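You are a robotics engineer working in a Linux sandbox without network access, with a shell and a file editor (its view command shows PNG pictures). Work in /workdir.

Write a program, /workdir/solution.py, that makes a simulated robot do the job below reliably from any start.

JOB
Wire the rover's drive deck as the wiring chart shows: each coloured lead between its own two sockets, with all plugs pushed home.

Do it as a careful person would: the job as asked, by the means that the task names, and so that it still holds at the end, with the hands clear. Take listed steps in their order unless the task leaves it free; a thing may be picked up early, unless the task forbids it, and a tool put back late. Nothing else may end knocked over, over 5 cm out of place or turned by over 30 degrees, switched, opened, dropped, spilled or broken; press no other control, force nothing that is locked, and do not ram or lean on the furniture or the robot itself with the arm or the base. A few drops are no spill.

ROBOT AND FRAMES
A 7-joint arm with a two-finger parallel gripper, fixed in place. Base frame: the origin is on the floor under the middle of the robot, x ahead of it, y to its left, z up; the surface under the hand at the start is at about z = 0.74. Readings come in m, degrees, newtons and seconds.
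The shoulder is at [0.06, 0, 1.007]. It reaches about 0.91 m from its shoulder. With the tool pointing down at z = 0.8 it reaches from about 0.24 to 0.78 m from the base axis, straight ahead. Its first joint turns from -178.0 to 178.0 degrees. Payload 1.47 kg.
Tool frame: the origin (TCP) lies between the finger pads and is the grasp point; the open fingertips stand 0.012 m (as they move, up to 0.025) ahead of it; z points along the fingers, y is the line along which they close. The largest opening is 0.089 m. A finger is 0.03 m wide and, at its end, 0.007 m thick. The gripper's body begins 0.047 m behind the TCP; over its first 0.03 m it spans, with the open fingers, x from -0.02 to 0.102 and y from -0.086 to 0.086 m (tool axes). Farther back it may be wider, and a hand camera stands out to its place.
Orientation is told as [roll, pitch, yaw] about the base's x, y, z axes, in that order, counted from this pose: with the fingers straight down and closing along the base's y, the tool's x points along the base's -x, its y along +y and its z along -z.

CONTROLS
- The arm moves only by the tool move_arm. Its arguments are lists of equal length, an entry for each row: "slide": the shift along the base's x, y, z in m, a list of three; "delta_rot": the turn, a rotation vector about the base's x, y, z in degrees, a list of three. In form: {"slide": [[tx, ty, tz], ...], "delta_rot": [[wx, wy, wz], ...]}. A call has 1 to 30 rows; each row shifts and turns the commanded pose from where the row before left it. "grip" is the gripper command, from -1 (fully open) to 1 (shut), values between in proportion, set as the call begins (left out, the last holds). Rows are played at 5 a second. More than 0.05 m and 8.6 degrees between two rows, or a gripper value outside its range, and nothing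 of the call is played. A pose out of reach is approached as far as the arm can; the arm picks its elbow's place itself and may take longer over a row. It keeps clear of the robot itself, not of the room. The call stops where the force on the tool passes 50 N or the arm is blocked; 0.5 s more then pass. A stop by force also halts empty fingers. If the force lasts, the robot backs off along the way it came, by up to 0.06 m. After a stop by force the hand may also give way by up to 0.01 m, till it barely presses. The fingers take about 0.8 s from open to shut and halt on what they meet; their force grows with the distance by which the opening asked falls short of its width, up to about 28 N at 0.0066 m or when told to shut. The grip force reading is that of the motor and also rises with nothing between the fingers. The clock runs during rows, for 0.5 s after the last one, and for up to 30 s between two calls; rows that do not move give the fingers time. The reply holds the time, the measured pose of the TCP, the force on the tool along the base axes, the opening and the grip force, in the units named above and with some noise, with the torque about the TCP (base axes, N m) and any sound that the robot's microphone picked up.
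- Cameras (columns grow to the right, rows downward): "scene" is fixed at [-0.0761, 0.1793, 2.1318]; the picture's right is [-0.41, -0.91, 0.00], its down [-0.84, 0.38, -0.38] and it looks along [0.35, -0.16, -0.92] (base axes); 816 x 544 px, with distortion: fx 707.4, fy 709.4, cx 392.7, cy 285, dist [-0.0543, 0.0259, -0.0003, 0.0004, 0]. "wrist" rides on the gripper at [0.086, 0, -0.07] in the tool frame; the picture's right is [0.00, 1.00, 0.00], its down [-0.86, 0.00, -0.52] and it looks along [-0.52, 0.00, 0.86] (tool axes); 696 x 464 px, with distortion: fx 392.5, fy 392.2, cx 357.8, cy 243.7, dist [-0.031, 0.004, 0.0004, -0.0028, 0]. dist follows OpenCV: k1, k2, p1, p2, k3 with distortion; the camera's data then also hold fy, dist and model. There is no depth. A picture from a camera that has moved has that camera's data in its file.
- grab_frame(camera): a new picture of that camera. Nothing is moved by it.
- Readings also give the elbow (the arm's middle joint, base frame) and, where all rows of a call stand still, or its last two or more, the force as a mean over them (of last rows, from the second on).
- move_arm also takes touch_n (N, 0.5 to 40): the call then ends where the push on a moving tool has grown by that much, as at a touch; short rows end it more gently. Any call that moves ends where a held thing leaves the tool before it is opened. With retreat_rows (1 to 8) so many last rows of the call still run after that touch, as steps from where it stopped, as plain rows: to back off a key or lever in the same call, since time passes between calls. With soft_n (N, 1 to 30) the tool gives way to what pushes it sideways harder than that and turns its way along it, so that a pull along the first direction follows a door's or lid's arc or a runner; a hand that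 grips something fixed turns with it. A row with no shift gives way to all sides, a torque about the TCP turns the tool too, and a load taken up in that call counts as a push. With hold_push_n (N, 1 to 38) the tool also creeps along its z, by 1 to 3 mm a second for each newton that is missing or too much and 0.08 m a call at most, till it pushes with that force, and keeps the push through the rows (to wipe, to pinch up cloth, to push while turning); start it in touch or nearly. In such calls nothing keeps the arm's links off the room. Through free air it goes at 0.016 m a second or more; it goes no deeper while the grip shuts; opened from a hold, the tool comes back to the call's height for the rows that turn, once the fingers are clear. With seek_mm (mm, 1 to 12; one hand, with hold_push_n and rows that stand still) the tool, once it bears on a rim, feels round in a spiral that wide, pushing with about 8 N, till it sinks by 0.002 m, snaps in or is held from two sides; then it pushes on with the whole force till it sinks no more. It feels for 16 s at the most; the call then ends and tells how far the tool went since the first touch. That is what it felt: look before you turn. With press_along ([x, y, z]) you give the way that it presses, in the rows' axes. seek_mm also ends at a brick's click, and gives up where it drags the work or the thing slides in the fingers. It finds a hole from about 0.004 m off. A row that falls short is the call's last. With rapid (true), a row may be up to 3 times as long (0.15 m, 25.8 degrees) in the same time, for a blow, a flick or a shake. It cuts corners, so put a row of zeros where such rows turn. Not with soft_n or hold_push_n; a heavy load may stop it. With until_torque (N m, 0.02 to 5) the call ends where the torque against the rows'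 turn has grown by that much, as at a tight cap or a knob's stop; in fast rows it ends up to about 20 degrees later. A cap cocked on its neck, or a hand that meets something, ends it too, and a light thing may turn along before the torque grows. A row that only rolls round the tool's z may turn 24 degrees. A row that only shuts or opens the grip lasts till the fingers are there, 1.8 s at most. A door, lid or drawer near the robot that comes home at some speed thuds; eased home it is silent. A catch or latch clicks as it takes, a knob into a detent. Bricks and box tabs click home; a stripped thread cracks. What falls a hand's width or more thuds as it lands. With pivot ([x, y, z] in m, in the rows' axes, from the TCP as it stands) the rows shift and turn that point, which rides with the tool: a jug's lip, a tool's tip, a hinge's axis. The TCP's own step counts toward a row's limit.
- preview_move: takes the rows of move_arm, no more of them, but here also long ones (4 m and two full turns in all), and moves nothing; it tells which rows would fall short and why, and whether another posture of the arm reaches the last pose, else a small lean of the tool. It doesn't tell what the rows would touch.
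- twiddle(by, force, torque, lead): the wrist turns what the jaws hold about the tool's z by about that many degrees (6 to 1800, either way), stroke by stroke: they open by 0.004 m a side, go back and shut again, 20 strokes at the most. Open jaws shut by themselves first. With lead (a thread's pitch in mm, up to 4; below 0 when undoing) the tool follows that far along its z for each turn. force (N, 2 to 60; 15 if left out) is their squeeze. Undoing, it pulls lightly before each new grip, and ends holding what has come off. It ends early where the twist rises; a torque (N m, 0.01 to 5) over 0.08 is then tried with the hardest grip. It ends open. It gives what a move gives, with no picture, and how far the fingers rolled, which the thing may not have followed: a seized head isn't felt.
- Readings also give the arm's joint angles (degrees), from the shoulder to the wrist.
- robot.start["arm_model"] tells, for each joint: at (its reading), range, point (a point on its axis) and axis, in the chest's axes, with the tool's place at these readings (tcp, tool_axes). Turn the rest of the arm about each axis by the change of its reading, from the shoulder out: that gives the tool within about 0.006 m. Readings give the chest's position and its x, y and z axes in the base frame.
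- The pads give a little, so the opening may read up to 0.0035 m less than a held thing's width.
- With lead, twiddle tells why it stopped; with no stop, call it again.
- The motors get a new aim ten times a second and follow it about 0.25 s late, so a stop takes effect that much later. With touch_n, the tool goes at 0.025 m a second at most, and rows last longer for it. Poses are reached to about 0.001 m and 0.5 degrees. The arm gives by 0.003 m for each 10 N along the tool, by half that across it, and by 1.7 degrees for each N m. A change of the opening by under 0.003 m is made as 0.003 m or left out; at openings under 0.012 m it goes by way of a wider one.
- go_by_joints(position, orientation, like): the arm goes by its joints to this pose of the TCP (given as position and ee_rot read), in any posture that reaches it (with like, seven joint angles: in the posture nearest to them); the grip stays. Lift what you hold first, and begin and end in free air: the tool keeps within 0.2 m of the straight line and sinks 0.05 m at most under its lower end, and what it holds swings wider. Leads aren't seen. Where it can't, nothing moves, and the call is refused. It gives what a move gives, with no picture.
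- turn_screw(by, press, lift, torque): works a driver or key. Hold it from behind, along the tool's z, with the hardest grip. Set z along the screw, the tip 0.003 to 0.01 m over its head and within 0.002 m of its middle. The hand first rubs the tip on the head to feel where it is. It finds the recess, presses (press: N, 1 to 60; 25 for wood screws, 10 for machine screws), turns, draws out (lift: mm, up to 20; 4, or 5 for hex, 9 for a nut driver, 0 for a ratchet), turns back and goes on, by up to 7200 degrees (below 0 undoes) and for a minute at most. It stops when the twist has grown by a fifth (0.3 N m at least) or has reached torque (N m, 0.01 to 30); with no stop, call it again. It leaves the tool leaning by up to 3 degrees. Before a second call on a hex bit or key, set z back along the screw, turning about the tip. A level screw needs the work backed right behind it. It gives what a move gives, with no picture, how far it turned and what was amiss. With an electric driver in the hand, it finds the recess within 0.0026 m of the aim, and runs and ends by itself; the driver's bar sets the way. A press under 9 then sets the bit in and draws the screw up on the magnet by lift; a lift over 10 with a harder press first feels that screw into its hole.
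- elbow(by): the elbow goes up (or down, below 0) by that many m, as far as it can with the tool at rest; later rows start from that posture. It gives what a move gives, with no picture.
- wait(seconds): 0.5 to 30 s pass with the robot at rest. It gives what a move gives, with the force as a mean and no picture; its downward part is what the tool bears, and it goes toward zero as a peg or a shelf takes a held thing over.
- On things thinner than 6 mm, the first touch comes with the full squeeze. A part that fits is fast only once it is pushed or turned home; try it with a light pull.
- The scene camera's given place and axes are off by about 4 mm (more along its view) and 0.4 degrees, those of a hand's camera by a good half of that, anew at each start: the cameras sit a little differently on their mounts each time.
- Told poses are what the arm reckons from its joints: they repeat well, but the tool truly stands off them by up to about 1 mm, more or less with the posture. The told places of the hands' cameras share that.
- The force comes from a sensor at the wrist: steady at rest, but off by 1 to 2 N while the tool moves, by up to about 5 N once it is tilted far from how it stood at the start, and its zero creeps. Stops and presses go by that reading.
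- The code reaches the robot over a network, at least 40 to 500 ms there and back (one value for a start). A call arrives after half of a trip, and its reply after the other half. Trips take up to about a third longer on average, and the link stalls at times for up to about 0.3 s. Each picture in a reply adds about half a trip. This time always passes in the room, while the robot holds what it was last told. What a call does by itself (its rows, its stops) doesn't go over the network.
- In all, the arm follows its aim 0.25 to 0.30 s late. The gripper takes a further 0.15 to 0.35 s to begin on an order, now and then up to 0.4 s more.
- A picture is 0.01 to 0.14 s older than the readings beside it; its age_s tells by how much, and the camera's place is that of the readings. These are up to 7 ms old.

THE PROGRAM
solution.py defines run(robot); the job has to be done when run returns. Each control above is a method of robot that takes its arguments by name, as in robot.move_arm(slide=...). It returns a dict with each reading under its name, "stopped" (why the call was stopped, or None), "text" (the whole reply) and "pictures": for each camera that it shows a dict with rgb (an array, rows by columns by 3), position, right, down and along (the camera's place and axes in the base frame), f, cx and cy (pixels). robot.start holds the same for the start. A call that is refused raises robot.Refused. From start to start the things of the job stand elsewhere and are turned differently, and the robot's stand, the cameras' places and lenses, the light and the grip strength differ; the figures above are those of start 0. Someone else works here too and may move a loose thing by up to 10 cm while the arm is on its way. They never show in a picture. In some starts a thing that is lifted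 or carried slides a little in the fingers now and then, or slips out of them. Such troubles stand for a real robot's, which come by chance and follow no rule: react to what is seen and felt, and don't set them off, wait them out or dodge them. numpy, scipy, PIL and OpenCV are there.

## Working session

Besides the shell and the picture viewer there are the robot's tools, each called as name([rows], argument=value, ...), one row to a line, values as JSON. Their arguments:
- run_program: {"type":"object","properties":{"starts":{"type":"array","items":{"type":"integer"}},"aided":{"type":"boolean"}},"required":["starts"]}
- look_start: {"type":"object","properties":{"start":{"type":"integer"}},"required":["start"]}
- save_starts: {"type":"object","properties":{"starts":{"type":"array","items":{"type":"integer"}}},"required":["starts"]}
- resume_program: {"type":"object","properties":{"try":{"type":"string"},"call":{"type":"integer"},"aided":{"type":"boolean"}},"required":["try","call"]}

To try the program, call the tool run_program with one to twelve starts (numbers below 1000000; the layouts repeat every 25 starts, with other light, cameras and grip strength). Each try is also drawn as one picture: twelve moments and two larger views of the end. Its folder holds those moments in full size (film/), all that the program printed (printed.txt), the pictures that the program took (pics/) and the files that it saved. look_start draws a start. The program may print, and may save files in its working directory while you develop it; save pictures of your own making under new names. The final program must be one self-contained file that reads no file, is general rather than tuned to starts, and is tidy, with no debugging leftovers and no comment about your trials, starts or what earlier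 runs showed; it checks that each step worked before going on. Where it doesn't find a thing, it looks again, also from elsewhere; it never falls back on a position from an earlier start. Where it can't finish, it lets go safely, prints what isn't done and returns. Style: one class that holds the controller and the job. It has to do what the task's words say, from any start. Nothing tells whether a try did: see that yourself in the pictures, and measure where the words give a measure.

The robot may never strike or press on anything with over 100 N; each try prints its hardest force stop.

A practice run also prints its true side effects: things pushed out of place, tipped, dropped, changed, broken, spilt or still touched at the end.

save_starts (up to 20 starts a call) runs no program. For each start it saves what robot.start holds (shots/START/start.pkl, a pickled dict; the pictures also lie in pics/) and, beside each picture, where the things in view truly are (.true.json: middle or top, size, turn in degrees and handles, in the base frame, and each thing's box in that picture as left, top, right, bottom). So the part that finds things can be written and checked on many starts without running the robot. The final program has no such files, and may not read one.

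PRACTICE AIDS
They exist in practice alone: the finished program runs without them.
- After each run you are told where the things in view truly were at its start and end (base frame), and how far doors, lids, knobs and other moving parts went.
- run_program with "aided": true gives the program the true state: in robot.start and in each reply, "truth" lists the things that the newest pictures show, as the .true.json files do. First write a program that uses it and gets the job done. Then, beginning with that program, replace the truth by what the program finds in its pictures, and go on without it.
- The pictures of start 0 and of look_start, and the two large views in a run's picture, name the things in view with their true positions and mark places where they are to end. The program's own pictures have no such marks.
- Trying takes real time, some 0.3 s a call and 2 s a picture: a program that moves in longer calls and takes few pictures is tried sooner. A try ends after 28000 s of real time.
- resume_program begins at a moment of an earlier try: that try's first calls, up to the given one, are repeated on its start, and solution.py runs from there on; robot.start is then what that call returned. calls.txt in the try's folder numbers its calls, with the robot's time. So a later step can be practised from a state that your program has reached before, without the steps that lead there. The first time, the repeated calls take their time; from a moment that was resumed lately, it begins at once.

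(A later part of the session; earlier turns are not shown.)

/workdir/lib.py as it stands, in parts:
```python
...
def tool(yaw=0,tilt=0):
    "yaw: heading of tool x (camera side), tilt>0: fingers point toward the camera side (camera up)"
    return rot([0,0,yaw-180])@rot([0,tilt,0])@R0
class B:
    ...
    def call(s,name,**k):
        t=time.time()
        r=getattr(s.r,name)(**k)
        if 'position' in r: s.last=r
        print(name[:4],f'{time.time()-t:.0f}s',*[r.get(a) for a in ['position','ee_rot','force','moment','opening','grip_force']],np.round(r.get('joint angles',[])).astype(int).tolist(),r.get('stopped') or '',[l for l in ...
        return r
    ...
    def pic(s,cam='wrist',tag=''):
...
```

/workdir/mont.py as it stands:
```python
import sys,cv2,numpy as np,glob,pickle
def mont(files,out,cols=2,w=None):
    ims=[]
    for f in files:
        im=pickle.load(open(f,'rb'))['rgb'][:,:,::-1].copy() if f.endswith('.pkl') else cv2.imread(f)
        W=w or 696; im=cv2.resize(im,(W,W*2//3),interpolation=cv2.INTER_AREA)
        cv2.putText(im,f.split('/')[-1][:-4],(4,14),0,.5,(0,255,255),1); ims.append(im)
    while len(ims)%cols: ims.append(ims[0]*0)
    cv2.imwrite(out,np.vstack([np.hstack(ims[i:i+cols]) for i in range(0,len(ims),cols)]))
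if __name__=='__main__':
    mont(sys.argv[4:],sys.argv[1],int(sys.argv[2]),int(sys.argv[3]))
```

View /workdir/v/a.png

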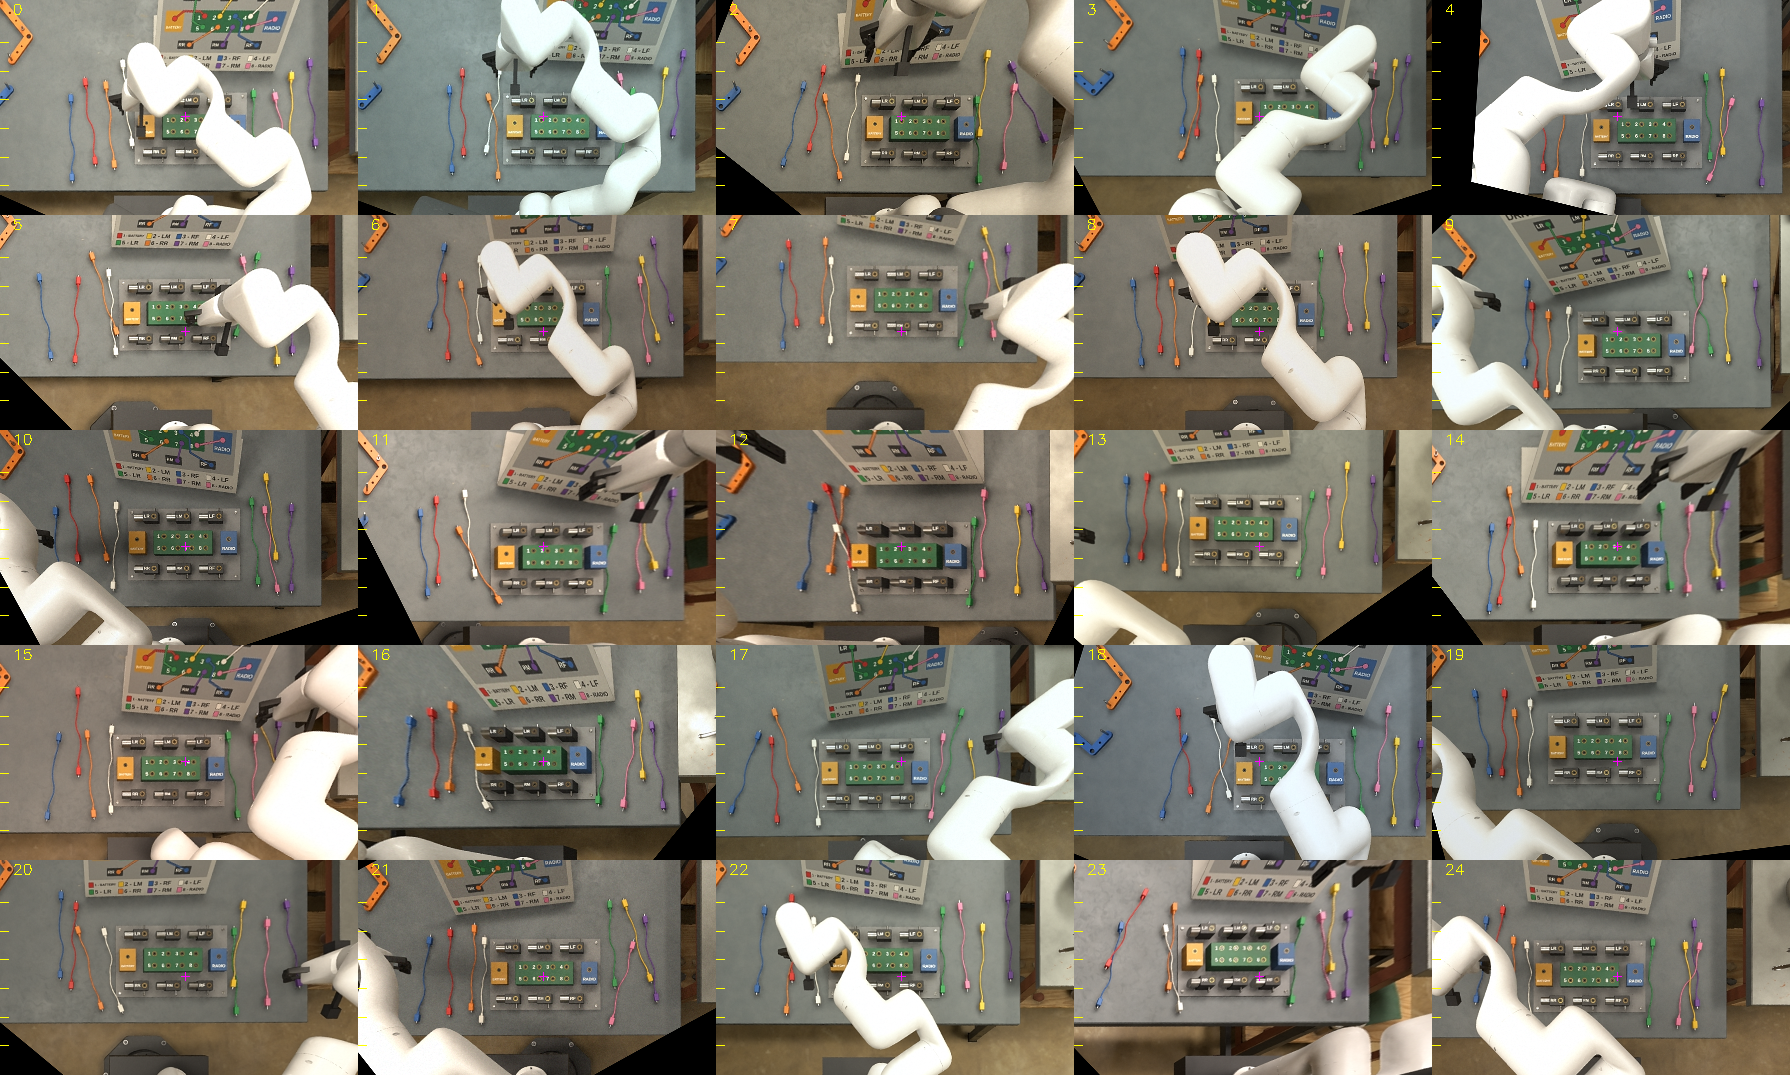

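```bash
cd /workdir; cat >> lib.py <<'E'

def angles(R):
    "yaw, tilt of a tool frame"
    return np.degrees(np.arctan2(R[0,1],-R[1,1])), np.degrees(np.arctan2(R[2,0],-R[2,2]))
def wrap(a): return (a+180)%360-180
def azim(p): return np.degrees(np.arctan2(p[1],p[0]-.06))
def fly(b,p,yaw,tilt,step=.045,ang=8,**k):
    p=np.array(p,float); p0=b.p; y0,t0=angles(b.R)
    ref=azim(p0)-b.last['joint angles'][6]; y0=ref+wrap(y0-ref)
    y1=azim(p)+wrap(yaw-azim(p))
    n=int(np.ceil(max(np.linalg.norm(p-p0)/step,np.hypot(y1-y0,tilt-t0)/ang,1)))
    Rs=[b.R]+[tool(y0+(y1-y0)*i/n,t0+(tilt-t0)*i/n) for i in range(1,n+1)]
    W=[Rot.from_matrix(Rs[i+1]@Rs[i].T).as_rotvec(degrees=True).tolist() for i in range(n)]
    S=[((p-p0)/n).tolist()]*n
    for i in range(0,n,30):
        r=b.call('move_arm',slide=S[i:i+30],delta_rot=W[i:i+30],**k)
        if r['stopped']: break
    return r
def view(b,target,dist,yaw,tilt):
    R=tool(yaw,tilt); c=np.array(target)-dist*(R@[-.517,0,.856]); fly(b,c-R@[.086,0,-.07],yaw,tilt); return b.pic()
E
cat > solution.py <<'E'
import sys,os
sys.path.insert(0,'/workdir')
from lib import *
def run(robot):
    b=B(robot); t0=time.time(); print('T0',t0)
    s=1 if robot.start['joint angles'][6]<0 else -1
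    fly(b,[.42,-.04+s*.14,1.09],s*160,-14); b.pic()
    print(robot.preview_move(slide=[[.05,0,0],[.6,0,0]],delta_rot=[[0,0,0]]*2)['text'])
    from scipy.spatial.transform import Rotation as Rot
    T=[.46,-.05,.775]
    view(b,T,.30,s*120,10)
    view(b,[.48,s*.33-.04,.74],.46,s*50,25)
    view(b,T,.28,s*60,45)
    view(b,T,.24,0,5)
    view(b,[.48,-s*.33-.04,.74],.46,-s*50,25)
    view(b,T,.26,-s*110,-5)
    print('T1',time.time()-t0)
E
```

```text
(no output)
```

run_program(starts=[2,4,7,9,11,12,15,18], aided=true)

```text
start 2: the program ran to its end; ended at 17 s after 15 calls; force stops 0; side effects: none; picture: runs/009_start2/film.png
truly, at the start (base frame, m): red lead middle [0.469, 0.252, 0.744]; red plug middle [0.334, 0.275, 0.748], turned -100.0 degrees; red plug middle [0.603, 0.229, 0.748], turned -100.0 degrees; yellow lead middle [0.522, -0.328, 0.744]; yellow plug middle [0.386, -0.314, 0.748], turned -96.0 degrees; yellow plug middle [0.658, -0.341, 0.748], turned -96.0 degrees; blue lead middle [0.414, 0.332, 0.744]; blue plug middle [0.282, 0.365, 0.748], turned -104.0 degrees; blue plug middle [0.547, 0.298, 0.748], turned -104.0 degrees; white lead middle [0.436, 0.128, 0.744]; white plug middle [0.3, 0.147, 0.748], turned -98.0 degrees; white plug middle [0.571, 0.11, 0.748], turned -98.0 degrees; green lead middle [0.362, -0.309, 0.744]; green plug middle [0.225, -0.314, 0.748], turned -88.0 degrees; green plug middle [0.498, -0.305, 0.748], turned -88.0 degrees; orange lead middle [0.37, 0.197, 0.744]
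truly, at the end (base frame, m): red lead middle [0.469, 0.252, 0.744]; red plug middle [0.334, 0.275, 0.748], turned -100.0 degrees; red plug middle [0.603, 0.229, 0.748], turned -100.0 degrees; yellow lead middle [0.522, -0.328, 0.744]; yellow plug middle [0.386, -0.314, 0.748], turned -96.0 degrees; blue lead middle [0.414, 0.332, 0.744]; blue plug middle [0.282, 0.365, 0.748], turned -104.0 degrees; blue plug middle [0.547, 0.298, 0.748], turned -104.0 degrees; white lead middle [0.436, 0.128, 0.744]; white plug middle [0.3, 0.147, 0.748], turned -98.0 degrees; white plug middle [0.571, 0.11, 0.748], turned -98.0 degrees; green lead middle [0.362, -0.309, 0.744]; green plug middle [0.225, -0.314, 0.748], turned -88.0 degrees; green plug middle [0.498, -0.305, 0.748], turned -88.0 degrees; orange lead middle [0.37, 0.197, 0.744]; orange plug middle [0.236, 0.171, 0.748], turned -79.0 degrees
T0 1798640391.6615381
move 1s [0.4199, 0.0996, 1.0898] [0.2, -14.0, -20.1] [-0.5, -0.1, 0.2] [0.02, -0.05, 0.01] 0.0888 0.0 [80, -43, -39, 125, -38, 85, -111]  
pic 1 wrist  [([0.334, 0.275, 0.748], -100.0, 90), ([0.603, 0.229, 0.748], -100.0, 90)]
would fall short: row 2 (row 2: joint 1 at its end (1 is at the shoulder); short by 0.321 m and 0.0 degrees; no clear posture reaches the last pose from here)
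move 2s [0.4427, -0.0188, 0.9711] [-0.1, 10.2, -60.1] [0.4, 0.4, 0.2] [-0.07, 0.05, 0.02] 0.0888 0.1 [74, -40, -67, 126, -28, 77, -99]  
pic 2 wrist  [([0.334, 0.275, 0.748], -100.0, 90), ([0.603, 0.229, 0.748], -100.0, 90)]
move 3s [0.4808, 0.2911, 1.0978] [-0.2, 24.8, -130.0] [0.1, -0.2, 0.6] [-0.03, 0.05, 0.02] 0.0888 0.1 [74, -15, -38, 116, -4, 52, -13]  
pic 3 wrist  [([0.334, 0.275, 0.748], -100.0, 90), ([0.603, 0.229, 0.748], -100.0, 90)]
move 3s [0.4201, -0.1181, 0.9363] [0.2, 44.9, -119.7] [-0.1, 0.9, 1.0] [-0.18, 0.05, -0.03] 0.0888 0.0 [46, -68, -79, 142, -26, 56, -69]  
pic 4 wrist  [([0.334, 0.275, 0.748], -100.0, 90), ([0.603, 0.229, 0.748], -100.0, 90)]
move 3s [0.4867, -0.0498, 0.9137] [0.1, 5.2, -180.0] [0.0, 0.0, 0.3] [0.01, -0.01, 0.0] 0.0888 0.0 [49, -12, -54, 135, -13, 48, 3]  
pic 5 wrist  [([0.334, 0.275, 0.748], -100.0, 90), ([0.603, 0.229, 0.748], -100.0, 90)]
move 2s [0.4796, -0.3705, 1.0977] [-0.1, 25.0, 130.1] [-0.1, -0.3, -0.2] [0.03, -0.02, 0.01] 0.0888 0.1 [29, -8, -66, 108, -16, 52, 19]  
pic 6 wrist  [([0.334, 0.275, 0.748], -100.0, 90), ([0.603, 0.229, 0.748], -100.0, 90)]
move 3s [0.4387, -0.1077, 0.9227] [0.1, -5.0, 69.9] [0.3, 0.5, 0.0] [-0.07, 0.05, 0.01] 0.0888 0.1 [26, -16, -43, 137, -7, 55, 99]  
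pic 7 wrist  [([0.334, 0.275, 0.748], -100.0, 90), ([0.603, 0.229, 0.748], -100.0, 90)]
T1 25.33281636238098

start 4: the program ran to its end; ended at 19 s after 15 calls; force stops 0; side effects: none; picture: runs/009_start4/film.png
truly, at the start (base frame, m): red lead middle [0.409, 0.212, 0.744]; red plug middle [0.273, 0.21, 0.748], turned -89.0 degrees; red plug middle [0.546, 0.214, 0.748], turned -89.0 degrees; yellow lead middle [0.464, -0.415, 0.744]; yellow plug middle [0.327, -0.416, 0.748], turned -90.0 degrees; yellow plug middle [0.601, -0.415, 0.748], turned -90.0 degrees; white lead middle [0.391, 0.069, 0.744]; white plug middle [0.254, 0.075, 0.748], turned -92.0 degrees; white plug middle [0.527, 0.064, 0.748], turned -92.0 degrees; green lead middle [0.448, -0.367, 0.744]; green plug middle [0.311, -0.371, 0.748], turned -90.0 degrees; green plug middle [0.584, -0.358, 0.748], turned -86.0 degrees; orange lead middle [0.385, 0.151, 0.744]; orange plug middle [0.249, 0.165, 0.748], turned -96.0 degrees; orange plug middle [0.521, 0.136, 0.748], turned -96.0 degrees; purple lead middle [0.357, -0.552, 0.744]
truly, at the end (base frame, m): red lead middle [0.409, 0.212, 0.744]; red plug middle [0.273, 0.21, 0.748], turned -89.0 degrees; red plug middle [0.546, 0.214, 0.748], turned -89.0 degrees; yellow lead middle [0.464, -0.415, 0.744]; yellow plug middle [0.327, -0.416, 0.748], turned -90.0 degrees; yellow plug middle [0.601, -0.415, 0.748], turned -90.0 degrees; blue lead middle [0.387, 0.297, 0.744]; blue plug middle [0.252, 0.283, 0.748], turned -84.0 degrees; blue plug middle [0.524, 0.311, 0.748], turned -84.0 degrees; white lead middle [0.391, 0.069, 0.744]; white plug middle [0.527, 0.064, 0.748], turned -92.0 degrees;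 green lead middle [0.448, -0.367, 0.744]; green plug middle [0.311, -0.371, 0.748], turned -90.0 degrees; green plug middle [0.584, -0.358, 0.748], turned -86.0 degrees; orange lead middle [0.385, 0.151, 0.744]; purple lead middle [0.357, -0.552, 0.744]
T0 1798640411.666709
move 2s [0.4197, -0.18, 1.0897] [-0.1, -14.2, 20.1] [-0.4, 0.2, -0.4] [-0.02, -0.07, -0.01] 0.0888 0.0 [-93, -35, 44, 119, 37, 84, 103]  
pic 1 wrist  [([0.273, 0.21, 0.748], -89.0, 90), ([0.546, 0.214, 0.748], -89.0, 90)]
would fall short: row 2 (row 2: joint 1 at its end (1 is at the shoulder); short by 0.35 m and 0.0 degrees; no clear posture reaches the last pose from here)
move 2s [0.4416, -0.081, 0.9716] [0.2, 10.1, 59.9] [-0.1, -0.5, 0.1] [0.07, -0.02, -0.01] 0.0888 0.0 [-86, -38, 66, 128, 25, 73, 87]  
pic 2 wrist  [([0.273, 0.21, 0.748], -89.0, 90), ([0.546, 0.214, 0.748], -89.0, 90)]
move 3s [0.4813, -0.3709, 1.0978] [0.0, 25.1, 130.4] [-0.1, 0.5, 0.2] [-0.05, 0.0, -0.02] 0.0888 0.1 [-92, -5, 50, 108, 0, 50, 9]  
pic 3 wrist  [([0.273, 0.21, 0.748], -89.0, 90)]
move 5s [0.419, 0.0186, 0.9359] [-0.5, 45.0, 119.3] [-0.2, -0.1, -0.2] [-0.01, -0.03, 0.02] 0.0888 0.1 [-24, -32, 47, 154, -31, 45, 102]  
pic 4 wrist  [([0.273, 0.21, 0.748], -89.0, 90)]
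move 3s [0.4868, -0.0512, 0.9133] [0.2, 5.0, -179.7] [-0.5, 0.0, 0.2] [-0.02, -0.08, 0.0] 0.0888 0.1 [4, -7, -11, 135, -1, 47, -6]  
pic 5 wrist  [([0.273, 0.21, 0.748], -89.0, 90)]
move 3s [0.48, 0.2915, 1.0982] [0.0, 25.0, -130.3] [-0.1, 0.3, 0.1] [-0.04, -0.02, -0.01] 0.0888 0.0 [26, -12, 5, 117, 11, 52, -23]  
pic 6 wrist  [([0.273, 0.21, 0.748], -89.0, 90), ([0.546, 0.214, 0.748], -89.0, 90)]
move 4s [0.4391, 0.0075, 0.9224] [-0.2, -5.0, -69.7] [-0.4, -0.1, -0.8] [0.01, -0.05, 0.01] 0.0888 0.1 [18, -16, -14, 141, -11, 54, -99]  
pic 7 wrist  [([0.273, 0.21, 0.748], -89.0, 90)]
T1 30.429741382598877

start 7: the program ran to its end; ended at 22 s after 15 calls; force stops 0; side effects: none; picture: runs/009_start7/film.png
truly, at the start (base frame, m): red lead middle [0.606, 0.334, 0.744]; red plug middle [0.47, 0.32, 0.748], turned -84.0 degrees; red plug middle [0.742, 0.348, 0.748], turned -84.0 degrees; yellow lead middle [0.657, -0.376, 0.744]; yellow plug middle [0.525, -0.411, 0.748], turned -76.0 degrees; yellow plug middle [0.788, -0.336, 0.748], turned -73.0 degrees; blue lead middle [0.528, 0.37, 0.744]; blue plug middle [0.392, 0.368, 0.748], turned -89.0 degrees; blue plug middle [0.665, 0.372, 0.748], turned -89.0 degrees; white lead middle [0.547, 0.2, 0.744]; white plug middle [0.41, 0.201, 0.748], turned -90.0 degrees; white plug middle [0.683, 0.199, 0.748], turned -90.0 degrees; green lead middle [0.535, -0.273, 0.744]; green plug middle [0.399, -0.255, 0.748], turned -97.0 degrees; green plug middle [0.67, -0.291, 0.748], turned -97.0 degrees; orange lead middle [0.614, 0.225, 0.744]
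truly, at the end (base frame, m): red lead middle [0.606, 0.334, 0.744]; red plug middle [0.47, 0.32, 0.748], turned -84.0 degrees; red plug middle [0.742, 0.348, 0.748], turned -84.0 degrees; yellow lead middle [0.657, -0.376, 0.744]; yellow plug middle [0.525, -0.411, 0.748], turned -76.0 degrees; yellow plug middle [0.788, -0.336, 0.748], turned -73.0 degrees; blue lead middle [0.528, 0.37, 0.744]; blue plug middle [0.392, 0.368, 0.748], turned -89.0 degrees; blue plug middle [0.665, 0.372, 0.748], turned -89.0 degrees; white lead middle [0.547, 0.2, 0.744]; white plug middle [0.41, 0.201, 0.748], turned -90.0 degrees; white plug middle [0.683, 0.199, 0.748], turned -90.0 degrees; green lead middle [0.535, -0.273, 0.744]; green plug middle [0.399, -0.255, 0.748], turned -97.0 degrees; green plug middle [0.67, -0.291, 0.748], turned -97.0 degrees; orange lead middle [0.614, 0.225, 0.744]
T0 1798640389.3673296
move 1s [0.42, -0.1797, 1.0904] [-0.1, -14.3, 20.1] [-0.4, 0.3, 0.7] [-0.05, -0.02, -0.03] 0.0889 0.1 [-28, -22, -3, 122, 10, 72, 126]  
pic 1 wrist  [([0.47, 0.32, 0.748], -84.0, 90), ([0.742, 0.348, 0.748], -84.0, 90)]
would fall short: row 2 (row 2: the arm is stretched; short by 0.34 m and 0.0 degrees; no clear posture reaches the last pose from here)
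move 2s [0.4425, -0.0808, 0.9705] [0.1, 10.2, 59.9] [1.2, -0.5, 0.6] [0.08, 0.15, -0.03] 0.0889 0.1 [-18, -12, 11, 129, -8, 68, 115]  
pic 2 wrist  [([0.47, 0.32, 0.748], -84.0, 90), ([0.742, 0.348, 0.748], -84.0, 90)]
move 2s [0.4801, -0.3708, 1.0981] [-0.1, 24.9, 130.1] [0.5, 0.0, 1.5] [0.1, 0.11, -0.02] 0.0889 0.0 [-26, -3, -14, 108, -6, 51, 13]  
pic 3 wrist  [([0.47, 0.32, 0.748], -84.0, 90), ([0.742, 0.348, 0.748], -84.0, 90)]
move 4s [0.4208, 0.0184, 0.9357] [0.2, 45.1, 120.2] [0.6, -0.9, 3.1] [0.4, 0.21, -0.01] 0.0889 0.1 [-24, -32, 47, 154, -32, 45, 102]  
pic 4 wrist  [([0.47, 0.32, 0.748], -84.0, 90), ([0.742, 0.348, 0.748], -84.0, 90)]
move 3s [0.4858, -0.0496, 0.914] [0.1, 5.1, 179.8] [-0.2, -0.2, 0.2] [0.01, -0.03, 0.0] 0.0889 0.0 [5, -8, -12, 136, -1, 47, -6]  
pic 5 wrist  [([0.47, 0.32, 0.748], -84.0, 90), ([0.742, 0.348, 0.748], -84.0, 90)]
move 4s [0.4801, 0.2896, 1.0976] [-0.4, 24.8, -130.2] [-0.7, 0.0, 0.0] [-0.01, -0.1, -0.05] 0.0889 0.0 [27, -12, 4, 117, 11, 52, -24]  
pic 6 wrist  [([0.47, 0.32, 0.748], -84.0, 90), ([0.742, 0.348, 0.748], -84.0, 90)]
move 3s [0.4392, 0.0092, 0.9226] [0.0, -5.0, -69.7] [0.3, -0.2, 0.6] [0.02, 0.06, -0.01] 0.0889 0.0 [19, -16, -15, 141, -11, 54, -99]  
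pic 7 wrist  [([0.47, 0.32, 0.748], -84.0, 90), ([0.742, 0.348, 0.748], -84.0, 90)]
T1 29.976627111434937

start 9: the program ran to its end; ended at 17 s after 15 calls; force stops 0; side effects: none; picture: runs/009_start9/film.png
truly, at the start (base frame, m): red lead middle [0.402, 0.246, 0.744]; red plug middle [0.265, 0.24, 0.748], turned -88.0 degrees; red plug middle [0.539, 0.252, 0.748], turned -88.0 degrees; yellow lead middle [0.489, -0.424, 0.744]; yellow plug middle [0.353, -0.431, 0.748], turned -87.0 degrees; yellow plug middle [0.626, -0.417, 0.748], turned -87.0 degrees; blue lead middle [0.479, 0.274, 0.744]; blue plug middle [0.343, 0.279, 0.748], turned -92.0 degrees; blue plug middle [0.616, 0.269, 0.748], turned -92.0 degrees; white lead middle [0.385, 0.141, 0.744]; white plug middle [0.25, 0.16, 0.748], turned -98.0 degrees; white plug middle [0.521, 0.123, 0.748], turned -98.0 degrees; green lead middle [0.512, -0.338, 0.744]; green plug middle [0.38, -0.37, 0.748], turned -81.0 degrees; green plug middle [0.643, -0.301, 0.748], turned -77.0 degrees; orange lead middle [0.369, 0.199, 0.744]
truly, at the end (base frame, m): red lead middle [0.402, 0.246, 0.744]; red plug middle [0.265, 0.24, 0.748], turned -88.0 degrees; red plug middle [0.539, 0.252, 0.748], turned -88.0 degrees; yellow lead middle [0.489, -0.424, 0.744]; yellow plug middle [0.353, -0.431, 0.748], turned -87.0 degrees; yellow plug middle [0.626, -0.417, 0.748], turned -87.0 degrees; blue lead middle [0.479, 0.274, 0.744]; blue plug middle [0.343, 0.279, 0.748], turned -92.0 degrees; blue plug middle [0.616, 0.269, 0.748], turned -92.0 degrees; white lead middle [0.385, 0.141, 0.744]; white plug middle [0.25, 0.16, 0.748], turned -98.0 degrees; white plug middle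 [0.521, 0.123, 0.748], turned -98.0 degrees; green lead middle [0.512, -0.338, 0.744]; green plug middle [0.38, -0.37, 0.748], turned -81.0 degrees; green plug middle [0.643, -0.301, 0.748], turned -77.0 degrees; orange lead middle [0.369, 0.199, 0.744]
T0 1798640411.6970615
move 2s [0.4196, 0.1, 1.0898] [0.1, -14.2, -20.0] [-0.3, 0.1, 0.1] [-0.02, -0.03, -0.01] 0.089 0.0 [34, -30, -10, 128, -16, 72, -132]  
pic 1 wrist  [([0.265, 0.24, 0.748], -88.0, 90), ([0.539, 0.252, 0.748], -88.0, 90)]
would fall short: row 2 (row 2: the arm is stretched; short by 0.319 m and 0.0 degrees; no clear posture reaches the last pose from here)
move 2s [0.4425, -0.0195, 0.9715] [-0.1, 10.2, -60.3] [-0.4, 0.1, 0.0] [-0.03, -0.03, 0.02] 0.089 0.0 [23, -14, -29, 128, 2, 70, -125]  
pic 2 wrist  [([0.265, 0.24, 0.748], -88.0, 90), ([0.539, 0.252, 0.748], -88.0, 90)]
move 3s [0.4801, 0.2917, 1.097] [0.1, 25.1, -129.7] [0.1, -0.3, -0.2] [0.04, 0.01, 0.02] 0.089 0.1 [28, -12, 3, 117, 11, 52, -23]  
pic 3 wrist  [([0.265, 0.24, 0.748], -88.0, 90), ([0.539, 0.252, 0.748], -88.0, 90)]
move 4s [0.4206, -0.1187, 0.9375] [-0.1, 45.0, -120.2] [-0.1, 0.2, 0.2] [-0.02, -0.02, 0.0] 0.089 0.0 [32, -29, -68, 142, 23, 55, -107]  
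pic 4 wrist  [([0.265, 0.24, 0.748], -88.0, 90), ([0.539, 0.252, 0.748], -88.0, 90)]
move 4s [0.4872, -0.0496, 0.9134] [0.0, 4.9, 180.0] [-0.3, 0.0, 0.2] [0.01, -0.05, 0.01] 0.089 0.1 [4, -7, -10, 135, -1, 47, -6]  
pic 5 wrist  [([0.265, 0.24, 0.748], -88.0, 90), ([0.539, 0.252, 0.748], -88.0, 90)]
move 3s [0.4803, -0.372, 1.0977] [-0.2, 25.0, 130.1] [-0.3, 0.0, -0.4] [-0.01, -0.03, 0.01] 0.089 0.1 [-15, -3, -24, 108, -7, 51, 13]  
pic 6 wrist  [([0.265, 0.24, 0.748], -88.0, 90), ([0.539, 0.252, 0.748], -88.0, 90)]
move 3s [0.4395, -0.106, 0.9233] [-0.1, -5.0, 70.0] [-0.1, 0.1, -0.1] [0.0, -0.01, 0.02] 0.089 0.2 [-8, -12, -9, 137, 4, 54, 90]  
pic 7 wrist  [([0.265, 0.24, 0.748], -88.0, 90), ([0.539, 0.252, 0.748], -88.0, 90)]
T1 30.434993267059326

start 11: the program ran to its end; ended at 23 s after 15 calls; force stops 0; side effects: none; picture: runs/009_start11/film.png
truly, at the start (base frame, m): red lead middle [0.46, 0.33, 0.744]; red plug middle [0.323, 0.327, 0.748], turned -89.0 degrees; red plug middle [0.597, 0.334, 0.748], turned -89.0 degrees; yellow lead middle [0.505, -0.389, 0.744]; yellow plug middle [0.37, -0.413, 0.748], turned -80.0 degrees; yellow plug middle [0.64, -0.366, 0.748], turned -80.0 degrees; blue lead middle [0.417, 0.376, 0.744]; blue plug middle [0.281, 0.364, 0.748], turned -85.0 degrees; blue plug middle [0.553, 0.388, 0.748], turned -85.0 degrees; white lead middle [0.482, 0.219, 0.744]; white plug middle [0.346, 0.203, 0.748], turned -84.0 degrees; white plug middle [0.618, 0.236, 0.748], turned -83.0 degrees; green lead middle [0.358, -0.26, 0.744]; green plug middle [0.223, -0.243, 0.748], turned -97.0 degrees; green plug middle [0.494, -0.276, 0.748], turned -97.0 degrees; orange lead middle [0.372, 0.19, 0.746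]
truly, at the end (base frame, m): red lead middle [0.46, 0.33, 0.744]; red plug middle [0.323, 0.327, 0.748], turned -89.0 degrees; red plug middle [0.597, 0.334, 0.748], turned -89.0 degrees; yellow lead middle [0.505, -0.389, 0.744]; yellow plug middle [0.37, -0.413, 0.748], turned -80.0 degrees; yellow plug middle [0.64, -0.366, 0.748], turned -80.0 degrees; blue lead middle [0.417, 0.376, 0.744]; blue plug middle [0.281, 0.364, 0.748], turned -85.0 degrees; blue plug middle [0.553, 0.388, 0.748], turned -85.0 degrees; white lead middle [0.482, 0.219, 0.744]; white plug middle [0.346, 0.203, 0.748], turned -84.0 degrees; white plug middle [0.618, 0.236, 0.748], turned -83.0 degrees; green lead middle [0.358, -0.26, 0.744]; green plug middle [0.223, -0.243, 0.748], turned -97.0 degrees; green plug middle [0.494, -0.276, 0.748], turned -97.0 degrees; orange lead middle [0.372, 0.19, 0.746]
T0 1798640391.03551
move 2s [0.4203, 0.0995, 1.0897] [0.0, -14.0, -20.0] [0.1, 0.2, 0.2] [-0.02, 0.01, -0.01] 0.0889 0.0 [73, -39, -36, 125, -34, 82, -115]  
pic 1 wrist  [([0.323, 0.327, 0.748], -89.0, 90), ([0.597, 0.334, 0.748], -89.0, 90)]
would fall short: row 2 (row 2: the arm is stretched; short by 0.32 m and 0.0 degrees; no clear posture reaches the last pose from here)
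move 2s [0.4419, -0.0183, 0.9709] [-0.1, 10.4, -60.1] [-0.1, -0.1, 0.0] [0.03, -0.01, -0.01] 0.0889 0.0 [69, -34, -65, 127, -22, 74, -104]  
pic 2 wrist  [([0.323, 0.327, 0.748], -89.0, 90), ([0.597, 0.334, 0.748], -89.0, 90)]
move 2s [0.4807, 0.2904, 1.098] [0.2, 24.7, -129.9] [0.1, -0.1, 0.3] [-0.01, 0.01, 0.01] 0.0889 0.0 [66, -14, -31, 116, -1, 52, -15]  
pic 3 wrist  [([0.323, 0.327, 0.748], -89.0, 90), ([0.597, 0.334, 0.748], -89.0, 90)]
move 4s [0.4212, -0.1174, 0.9374] [0.2, 45.0, -119.6] [0.2, 0.0, 0.1] [0.0, 0.03, 0.02] 0.0889 0.0 [46, -63, -78, 142, -20, 54, -74]  
pic 4 wrist  [([0.323, 0.327, 0.748], -89.0, 90), ([0.597, 0.334, 0.748], -89.0, 90)]
move 5s [0.4861, -0.0516, 0.9126] [0.0, 4.9, 179.7] [0.3, -0.1, 0.1] [0.0, 0.04, -0.01] 0.0889 0.1 [39, -10, -45, 135, -9, 47, 0]  
pic 5 wrist  [([0.323, 0.327, 0.748], -89.0, 90), ([0.597, 0.334, 0.748], -89.0, 90)]
move 4s [0.4803, -0.3698, 1.0987] [-0.1, 25.2, 130.1] [0.3, 0.1, 0.2] [-0.02, 0.03, -0.02] 0.0889 0.1 [19, -6, -57, 108, -13, 51, 17]  
pic 6 wrist  [([0.323, 0.327, 0.748], -89.0, 90), ([0.597, 0.334, 0.748], -89.0, 90)]
move 3s [0.4388, -0.1077, 0.9233] [0.1, -5.3, 69.9] [0.0, -0.1, 0.2] [0.02, 0.0, 0.0] 0.0889 0.0 [21, -15, -38, 137, -5, 55, 97]  
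pic 7 wrist  [([0.323, 0.327, 0.748], -89.0, 90), ([0.597, 0.334, 0.748], -89.0, 90)]
T1 32.82124733924866

start 12: the program ran to its end; ended at 24 s after 15 calls; force stops 0; side effects: none; picture: runs/009_start12/film.png
truly, at the start (base frame, m): red lead middle [0.503, 0.151, 0.744]; red plug middle [0.373, 0.11, 0.748], turned -72.0 degrees; red plug middle [0.634, 0.193, 0.748], turned -73.0 degrees; yellow lead middle [0.42, -0.458, 0.744]; yellow plug middle [0.283, -0.457, 0.748], turned -90.0 degrees; yellow plug middle [0.557, -0.459, 0.748], turned -90.0 degrees; blue lead middle [0.436, 0.263, 0.744]; blue plug middle [0.301, 0.282, 0.748], turned -98.0 degrees; blue plug middle [0.572, 0.244, 0.748], turned -98.0 degrees; white lead middle [0.358, 0.125, 0.745]; white plug middle [0.224, 0.097, 0.748], turned -78.0 degrees; white plug middle [0.492, 0.15, 0.753], turned -80.0 degrees; green lead middle [0.38, -0.302, 0.744]; green plug middle [0.244, -0.292, 0.748], turned -95.0 degrees; green plug middle [0.517, -0.312, 0.748], turned -95.0 degrees; orange lead middle [0.492, 0.162, 0.746]
truly, at the end (base frame, m): red lead middle [0.503, 0.151, 0.744]; red plug middle [0.373, 0.11, 0.748], turned -72.0 degrees; red plug middle [0.634, 0.193, 0.748], turned -73.0 degrees; yellow lead middle [0.42, -0.458, 0.744]; yellow plug middle [0.283, -0.457, 0.748], turned -90.0 degrees; yellow plug middle [0.557, -0.459, 0.748], turned -90.0 degrees; blue lead middle [0.436, 0.263, 0.744]; blue plug middle [0.301, 0.282, 0.748], turned -98.0 degrees; blue plug middle [0.572, 0.244, 0.748], turned -98.0 degrees; white lead middle [0.358, 0.125, 0.745]; white plug middle [0.224, 0.097, 0.748], turned -78.0 degrees; white plug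 middle [0.492, 0.15, 0.753], turned -80.0 degrees; green lead middle [0.38, -0.302, 0.744]; green plug middle [0.244, -0.292, 0.748], turned -95.0 degrees; green plug middle [0.517, -0.312, 0.748], turned -95.0 degrees; orange lead middle [0.492, 0.162, 0.746]
T0 1798640414.6410716
move 2s [0.4198, 0.1003, 1.09] [0.0, -14.2, -20.2] [-0.2, 0.2, 0.1] [-0.02, -0.02, -0.03] 0.0888 0.0 [73, -39, -36, 126, -34, 82, -114]  
pic 1 wrist  [([0.373, 0.11, 0.748], -72.0, 90), ([0.634, 0.193, 0.748], -73.0, 90)]
would fall short: row 2 (row 2: the arm is stretched; short by 0.319 m and 0.0 degrees; no clear posture reaches the last pose from here)
move 2s [0.4423, -0.02, 0.9712] [0.1, 10.2, -60.0] [-0.1, 0.4, -0.1] [-0.09, -0.02, 0.02] 0.0888 0.0 [68, -33, -64, 127, -21, 74, -105]  
pic 2 wrist  [([0.373, 0.11, 0.748], -72.0, 90), ([0.634, 0.193, 0.748], -73.0, 90)]
move 4s [0.48, 0.2899, 1.0974] [-0.1, 25.1, -129.9] [0.2, 0.0, -0.1] [-0.01, 0.04, 0.02] 0.0888 0.1 [65, -14, -30, 117, -1, 51, -15]  
pic 3 wrist  [([0.373, 0.11, 0.748], -72.0, 90), ([0.634, 0.193, 0.748], -73.0, 90)]
move 3s [0.4221, -0.1159, 0.9365] [0.1, 44.9, -119.8] [-0.2, -0.1, 0.0] [-0.02, 0.03, 0.02] 0.0888 0.0 [45, -62, -78, 142, -19, 53, -74]  
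pic 4 wrist  [([0.373, 0.11, 0.748], -72.0, 90), ([0.634, 0.193, 0.748], -73.0, 90)]
move 3s [0.4852, -0.0512, 0.9135] [0.2, 4.8, -179.8] [0.0, 0.1, -0.1] [-0.02, 0.01, -0.01] 0.0888 0.0 [38, -10, -44, 135, -9, 47, 0]  
pic 5 wrist  [([0.373, 0.11, 0.748], -72.0, 90), ([0.634, 0.193, 0.748], -73.0, 90)]
move 3s [0.48, -0.3711, 1.0978] [-0.4, 25.0, 129.7] [-0.2, 0.7, 0.5] [-0.07, -0.01, -0.06] 0.0888 0.1 [18, -5, -56, 108, -11, 51, 17]  
pic 6 wrist  [([0.373, 0.11, 0.748], -72.0, 90), ([0.634, 0.193, 0.748], -73.0, 90)]
move 4s [0.4389, -0.1063, 0.9232] [0.3, -4.9, 69.8] [0.0, 0.0, -0.6] [0.01, 0.0, 0.0] 0.0888 0.0 [20, -14, -37, 137, -4, 55, 97]  
pic 7 wrist  [([0.373, 0.11, 0.748], -72.0, 90), ([0.634, 0.193, 0.748], -73.0, 90)]
T1 30.890220403671265

start 15: the program ran to its end; ended at 17 s after 15 calls; force stops 0; side effects: none; picture: runs/009_start15/film.png
truly, at the start (base frame, m): red lead middle [0.528, 0.316, 0.744]; red plug middle [0.391, 0.316, 0.748], turned -90.0 degrees; red plug middle [0.665, 0.316, 0.748], turned -90.0 degrees; yellow lead middle [0.446, -0.366, 0.745]; yellow plug middle [0.324, -0.428, 0.748], turned -61.0 degrees; yellow plug middle [0.572, -0.312, 0.748], turned -69.0 degrees; blue lead middle [0.373, 0.404, 0.744]; blue plug middle [0.238, 0.424, 0.748], turned -99.0 degrees; blue plug middle [0.508, 0.383, 0.748], turned -99.0 degrees; white lead middle [0.396, 0.206, 0.744]; white plug middle [0.259, 0.204, 0.748], turned -89.0 degrees; white plug middle [0.534, 0.201, 0.748], turned -96.0 degrees; green lead middle [0.377, -0.221, 0.744]; green plug middle [0.242, -0.238, 0.748], turned -83.0 degrees; green plug middle [0.513, -0.205, 0.748], turned -83.0 degrees; orange lead middle [0.381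, 0.274, 0.744]
truly, at the end (base frame, m): red lead middle [0.528, 0.316, 0.744]; red plug middle [0.391, 0.316, 0.748], turned -90.0 degrees; red plug middle [0.665, 0.316, 0.748], turned -90.0 degrees; yellow lead middle [0.446, -0.366, 0.745]; yellow plug middle [0.572, -0.312, 0.748], turned -69.0 degrees; blue lead middle [0.373, 0.404, 0.744]; blue plug middle [0.238, 0.424, 0.748], turned -99.0 degrees; blue plug middle [0.508, 0.383, 0.748], turned -99.0 degrees; white lead middle [0.396, 0.206, 0.744]; white plug middle [0.259, 0.204, 0.748], turned -89.0 degrees; white plug middle [0.534, 0.201, 0.748], turned -96.0 degrees; green lead middle [0.377, -0.221, 0.744]; green plug middle [0.242, -0.238, 0.748], turned -83.0 degrees; green plug middle [0.513, -0.205, 0.748], turned -83.0 degrees; orange lead middle [0.381, 0.274, 0.744]; orange plug middle [0.245, 0.264, 0.748], turned -86.0 degrees
T0 1798640392.2894778
move 2s [0.4198, -0.1799, 1.0903] [-0.2, -14.0, 20.3] [0.4, -0.2, 1.0] [0.01, 0.09, 0.01] 0.0888 0.1 [-40, -22, 6, 121, 14, 73, 122]  
pic 1 wrist  [([0.391, 0.316, 0.748], -90.0, 90), ([0.665, 0.316, 0.748], -90.0, 90)]
would fall short: row 2 (row 2: the arm is stretched; short by 0.34 m and 0.0 degrees; no clear posture reaches the last pose from here)
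move 1s [0.4416, -0.0808, 0.9703] [0.1, 10.2, 59.8] [-0.7, -0.7, -0.7] [0.09, -0.1, 0.01] 0.0888 0.0 [-30, -13, 21, 129, -5, 67, 113]  
pic 2 wrist  [([0.391, 0.316, 0.748], -90.0, 90), ([0.665, 0.316, 0.748], -90.0, 90)]
move 3s [0.4819, -0.3705, 1.098] [-0.2, 24.6, 129.9] [0.3, -1.3, 0.0] [0.19, 0.01, 0.06] 0.0888 0.0 [-36, -2, -4, 107, -5, 51, 13]  
pic 3 wrist  [([0.391, 0.316, 0.748], -90.0, 90), ([0.665, 0.316, 0.748], -90.0, 90)]
move 4s [0.4196, 0.0178, 0.9358] [0.4, 45.3, 120.4] [-0.8, -2.9, -1.1] [0.19, -0.16, 0.23] 0.0888 0.1 [-23, -32, 46, 154, -32, 45, 102]  
pic 4 wrist  [([0.391, 0.316, 0.748], -90.0, 90), ([0.665, 0.316, 0.748], -90.0, 90)]
move 4s [0.4868, -0.0518, 0.9135] [-0.2, 4.9, 179.8] [-0.1, -0.4, -0.2] [0.05, -0.01, -0.01] 0.0888 0.1 [5, -7, -12, 135, -1, 47, -6]  
pic 5 wrist  [([0.391, 0.316, 0.748], -90.0, 90), ([0.665, 0.316, 0.748], -90.0, 90)]
move 2s [0.4809, 0.2916, 1.0983] [0.3, 24.9, -130.0] [1.7, 0.8, 1.9] [-0.21, 0.29, 0.03] 0.0888 0.0 [27, -12, 4, 116, 10, 52, -23]  
pic 6 wrist  [([0.391, 0.316, 0.748], -90.0, 90), ([0.665, 0.316, 0.748], -90.0, 90)]
move 3s [0.438, 0.0074, 0.922] [0.0, -5.0, -69.8] [-0.4, -0.2, -0.2] [0.02, -0.06, 0.0] 0.0888 0.1 [19, -16, -15, 141, -11, 54, -99]  
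pic 7 wrist  [([0.391, 0.316, 0.748], -90.0, 90), ([0.665, 0.316, 0.748], -90.0, 90)]
T1 27.061097621917725

start 18: the program ran to its end; ended at 20 s after 15 calls; force stops 0; side effects: none; picture: runs/009_start18/film.png
truly, at the start (base frame, m): red lead middle [0.474, 0.216, 0.744]; red plug middle [0.339, 0.194, 0.748], turned -82.0 degrees; red plug middle [0.609, 0.236, 0.748], turned -85.0 degrees; yellow lead middle [0.372, -0.516, 0.744]; yellow plug middle [0.235, -0.512, 0.748], turned -92.0 degrees; yellow plug middle [0.508, -0.522, 0.748], turned -92.0 degrees; blue lead middle [0.389, 0.258, 0.744]; blue plug middle [0.257, 0.291, 0.748], turned -99.0 degrees; blue plug middle [0.519, 0.214, 0.748], turned -110.0 degrees; white lead middle [0.46, 0.091, 0.746]; white plug middle [0.326, 0.06, 0.748], turned -76.0 degrees; white plug middle [0.594, 0.115, 0.748], turned -81.0 degrees; green lead middle [0.403, -0.387, 0.744]; green plug middle [0.267, -0.401, 0.748], turned -84.0 degrees; green plug middle [0.539, -0.373, 0.748], turned -84.0 degrees; orange lead middle [0.405, 0.093, 0.744]
truly, at the end (base frame, m): red lead middle [0.474, 0.216, 0.744]; red plug middle [0.339, 0.194, 0.748], turned -82.0 degrees; red plug middle [0.609, 0.236, 0.748], turned -85.0 degrees; yellow lead middle [0.372, -0.516, 0.744]; yellow plug middle [0.235, -0.512, 0.748], turned -92.0 degrees; yellow plug middle [0.508, -0.522, 0.748], turned -92.0 degrees; blue lead middle [0.389, 0.258, 0.744]; blue plug middle [0.257, 0.291, 0.748], turned -99.0 degrees; blue plug middle [0.519, 0.214, 0.748], turned -110.0 degrees; white lead middle [0.46, 0.091, 0.746]; white plug middle [0.326, 0.06, 0.748], turned -76.0 degrees; white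 plug middle [0.594, 0.115, 0.748], turned -81.0 degrees; green lead middle [0.403, -0.387, 0.744]; green plug middle [0.267, -0.401, 0.748], turned -84.0 degrees; green plug middle [0.539, -0.373, 0.748], turned -84.0 degrees; orange lead middle [0.405, 0.093, 0.744]
T0 1798640414.3755572
move 1s [0.4198, 0.0996, 1.0896] [-0.3, -14.0, -20.0] [0.2, -0.3, 0.1] [0.04, 0.03, 0.01] 0.0888 0.0 [73, -39, -36, 125, -34, 82, -115]  
pic 1 wrist  [([0.339, 0.194, 0.748], -82.0, 90), ([0.609, 0.236, 0.748], -85.0, 90)]
would fall short: row 2 (row 2: the arm is stretched; short by 0.319 m and 0.0 degrees; no clear posture reaches the last pose from here)
move 2s [0.4424, -0.0192, 0.9706] [0.1, 9.9, -60.1] [0.1, 0.3, 0.1] [-0.04, 0.0, 0.0] 0.0888 0.1 [67, -33, -64, 128, -21, 73, -104]  
pic 2 wrist  [([0.339, 0.194, 0.748], -82.0, 90), ([0.609, 0.236, 0.748], -85.0, 90)]
move 3s [0.4806, 0.2911, 1.0979] [0.1, 25.0, -130.1] [-0.2, -0.4, 0.1] [0.05, -0.04, 0.0] 0.0888 0.0 [65, -14, -30, 117, -1, 51, -15]  
pic 3 wrist  [([0.339, 0.194, 0.748], -82.0, 90), ([0.609, 0.236, 0.748], -85.0, 90)]
move 4s [0.4202, -0.118, 0.9375] [0.5, 45.1, -119.6] [0.0, 0.4, 0.2] [-0.06, 0.0, -0.03] 0.0888 0.2 [45, -62, -78, 142, -19, 53, -74]  
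pic 4 wrist  [([0.339, 0.194, 0.748], -82.0, 90), ([0.609, 0.236, 0.748], -85.0, 90)]
move 3s [0.4865, -0.0497, 0.9137] [-0.3, 5.0, 179.8] [0.3, -0.4, 0.2] [0.03, 0.02, -0.01] 0.0888 0.1 [39, -10, -45, 135, -9, 47, 0]  
pic 5 wrist  [([0.339, 0.194, 0.748], -82.0, 90), ([0.609, 0.236, 0.748], -85.0, 90)]
move 3s [0.48, -0.371, 1.0967] [0.0, 25.0, 130.1] [-0.5, 0.0, -0.3] [0.0, -0.07, 0.02] 0.0888 0.1 [18, -5, -56, 108, -12, 51, 17]  
pic 6 wrist  [([0.339, 0.194, 0.748], -82.0, 90), ([0.609, 0.236, 0.748], -85.0, 90)]
move 4s [0.4385, -0.109, 0.9227] [0.1, -4.9, 70.1] [0.1, 0.0, 0.3] [0.0, 0.02, 0.0] 0.0888 0.1 [20, -14, -37, 137, -5, 54, 96]  
pic 7 wrist  [([0.339, 0.194, 0.748], -82.0, 90), ([0.609, 0.236, 0.748], -85.0, 90)]
T1 28.200584411621094
```

```bash
cd /workdir; grep -h '^T[01]' runs/*/printed.txt; ls runs
```

```text
T0 1798640391.03551
T1 32.82124733924866
T0 1798640414.6410716
T1 30.890220403671265
T0 1798640392.2894778
T1 27.061097621917725
T0 1798640414.3755572
T1 28.200584411621094
T0 1798640391.6615381
T1 25.33281636238098
T0 1798640411.666709
T1 30.429741382598877
T0 1798640389.3673296
T1 29.976627111434937
T0 1798640411.6970615
T1 30.434993267059326
003_start10
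004_start10
005_start10
006_start10
007_start10
008_start10
009_start11
009_start12
009_start15
009_start18
009_start2
009_start4
009_start7
009_start9
```

```bash
cd /workdir; python3 mont.py v/a.png 3 620 runs/009_start{2,4,7,9,11,12}/p01*.pkl;  python3 mont.py v/b.png 3 620 runs/009_start12/p0[2-7]*.pkl
```

```text
(no output)
```

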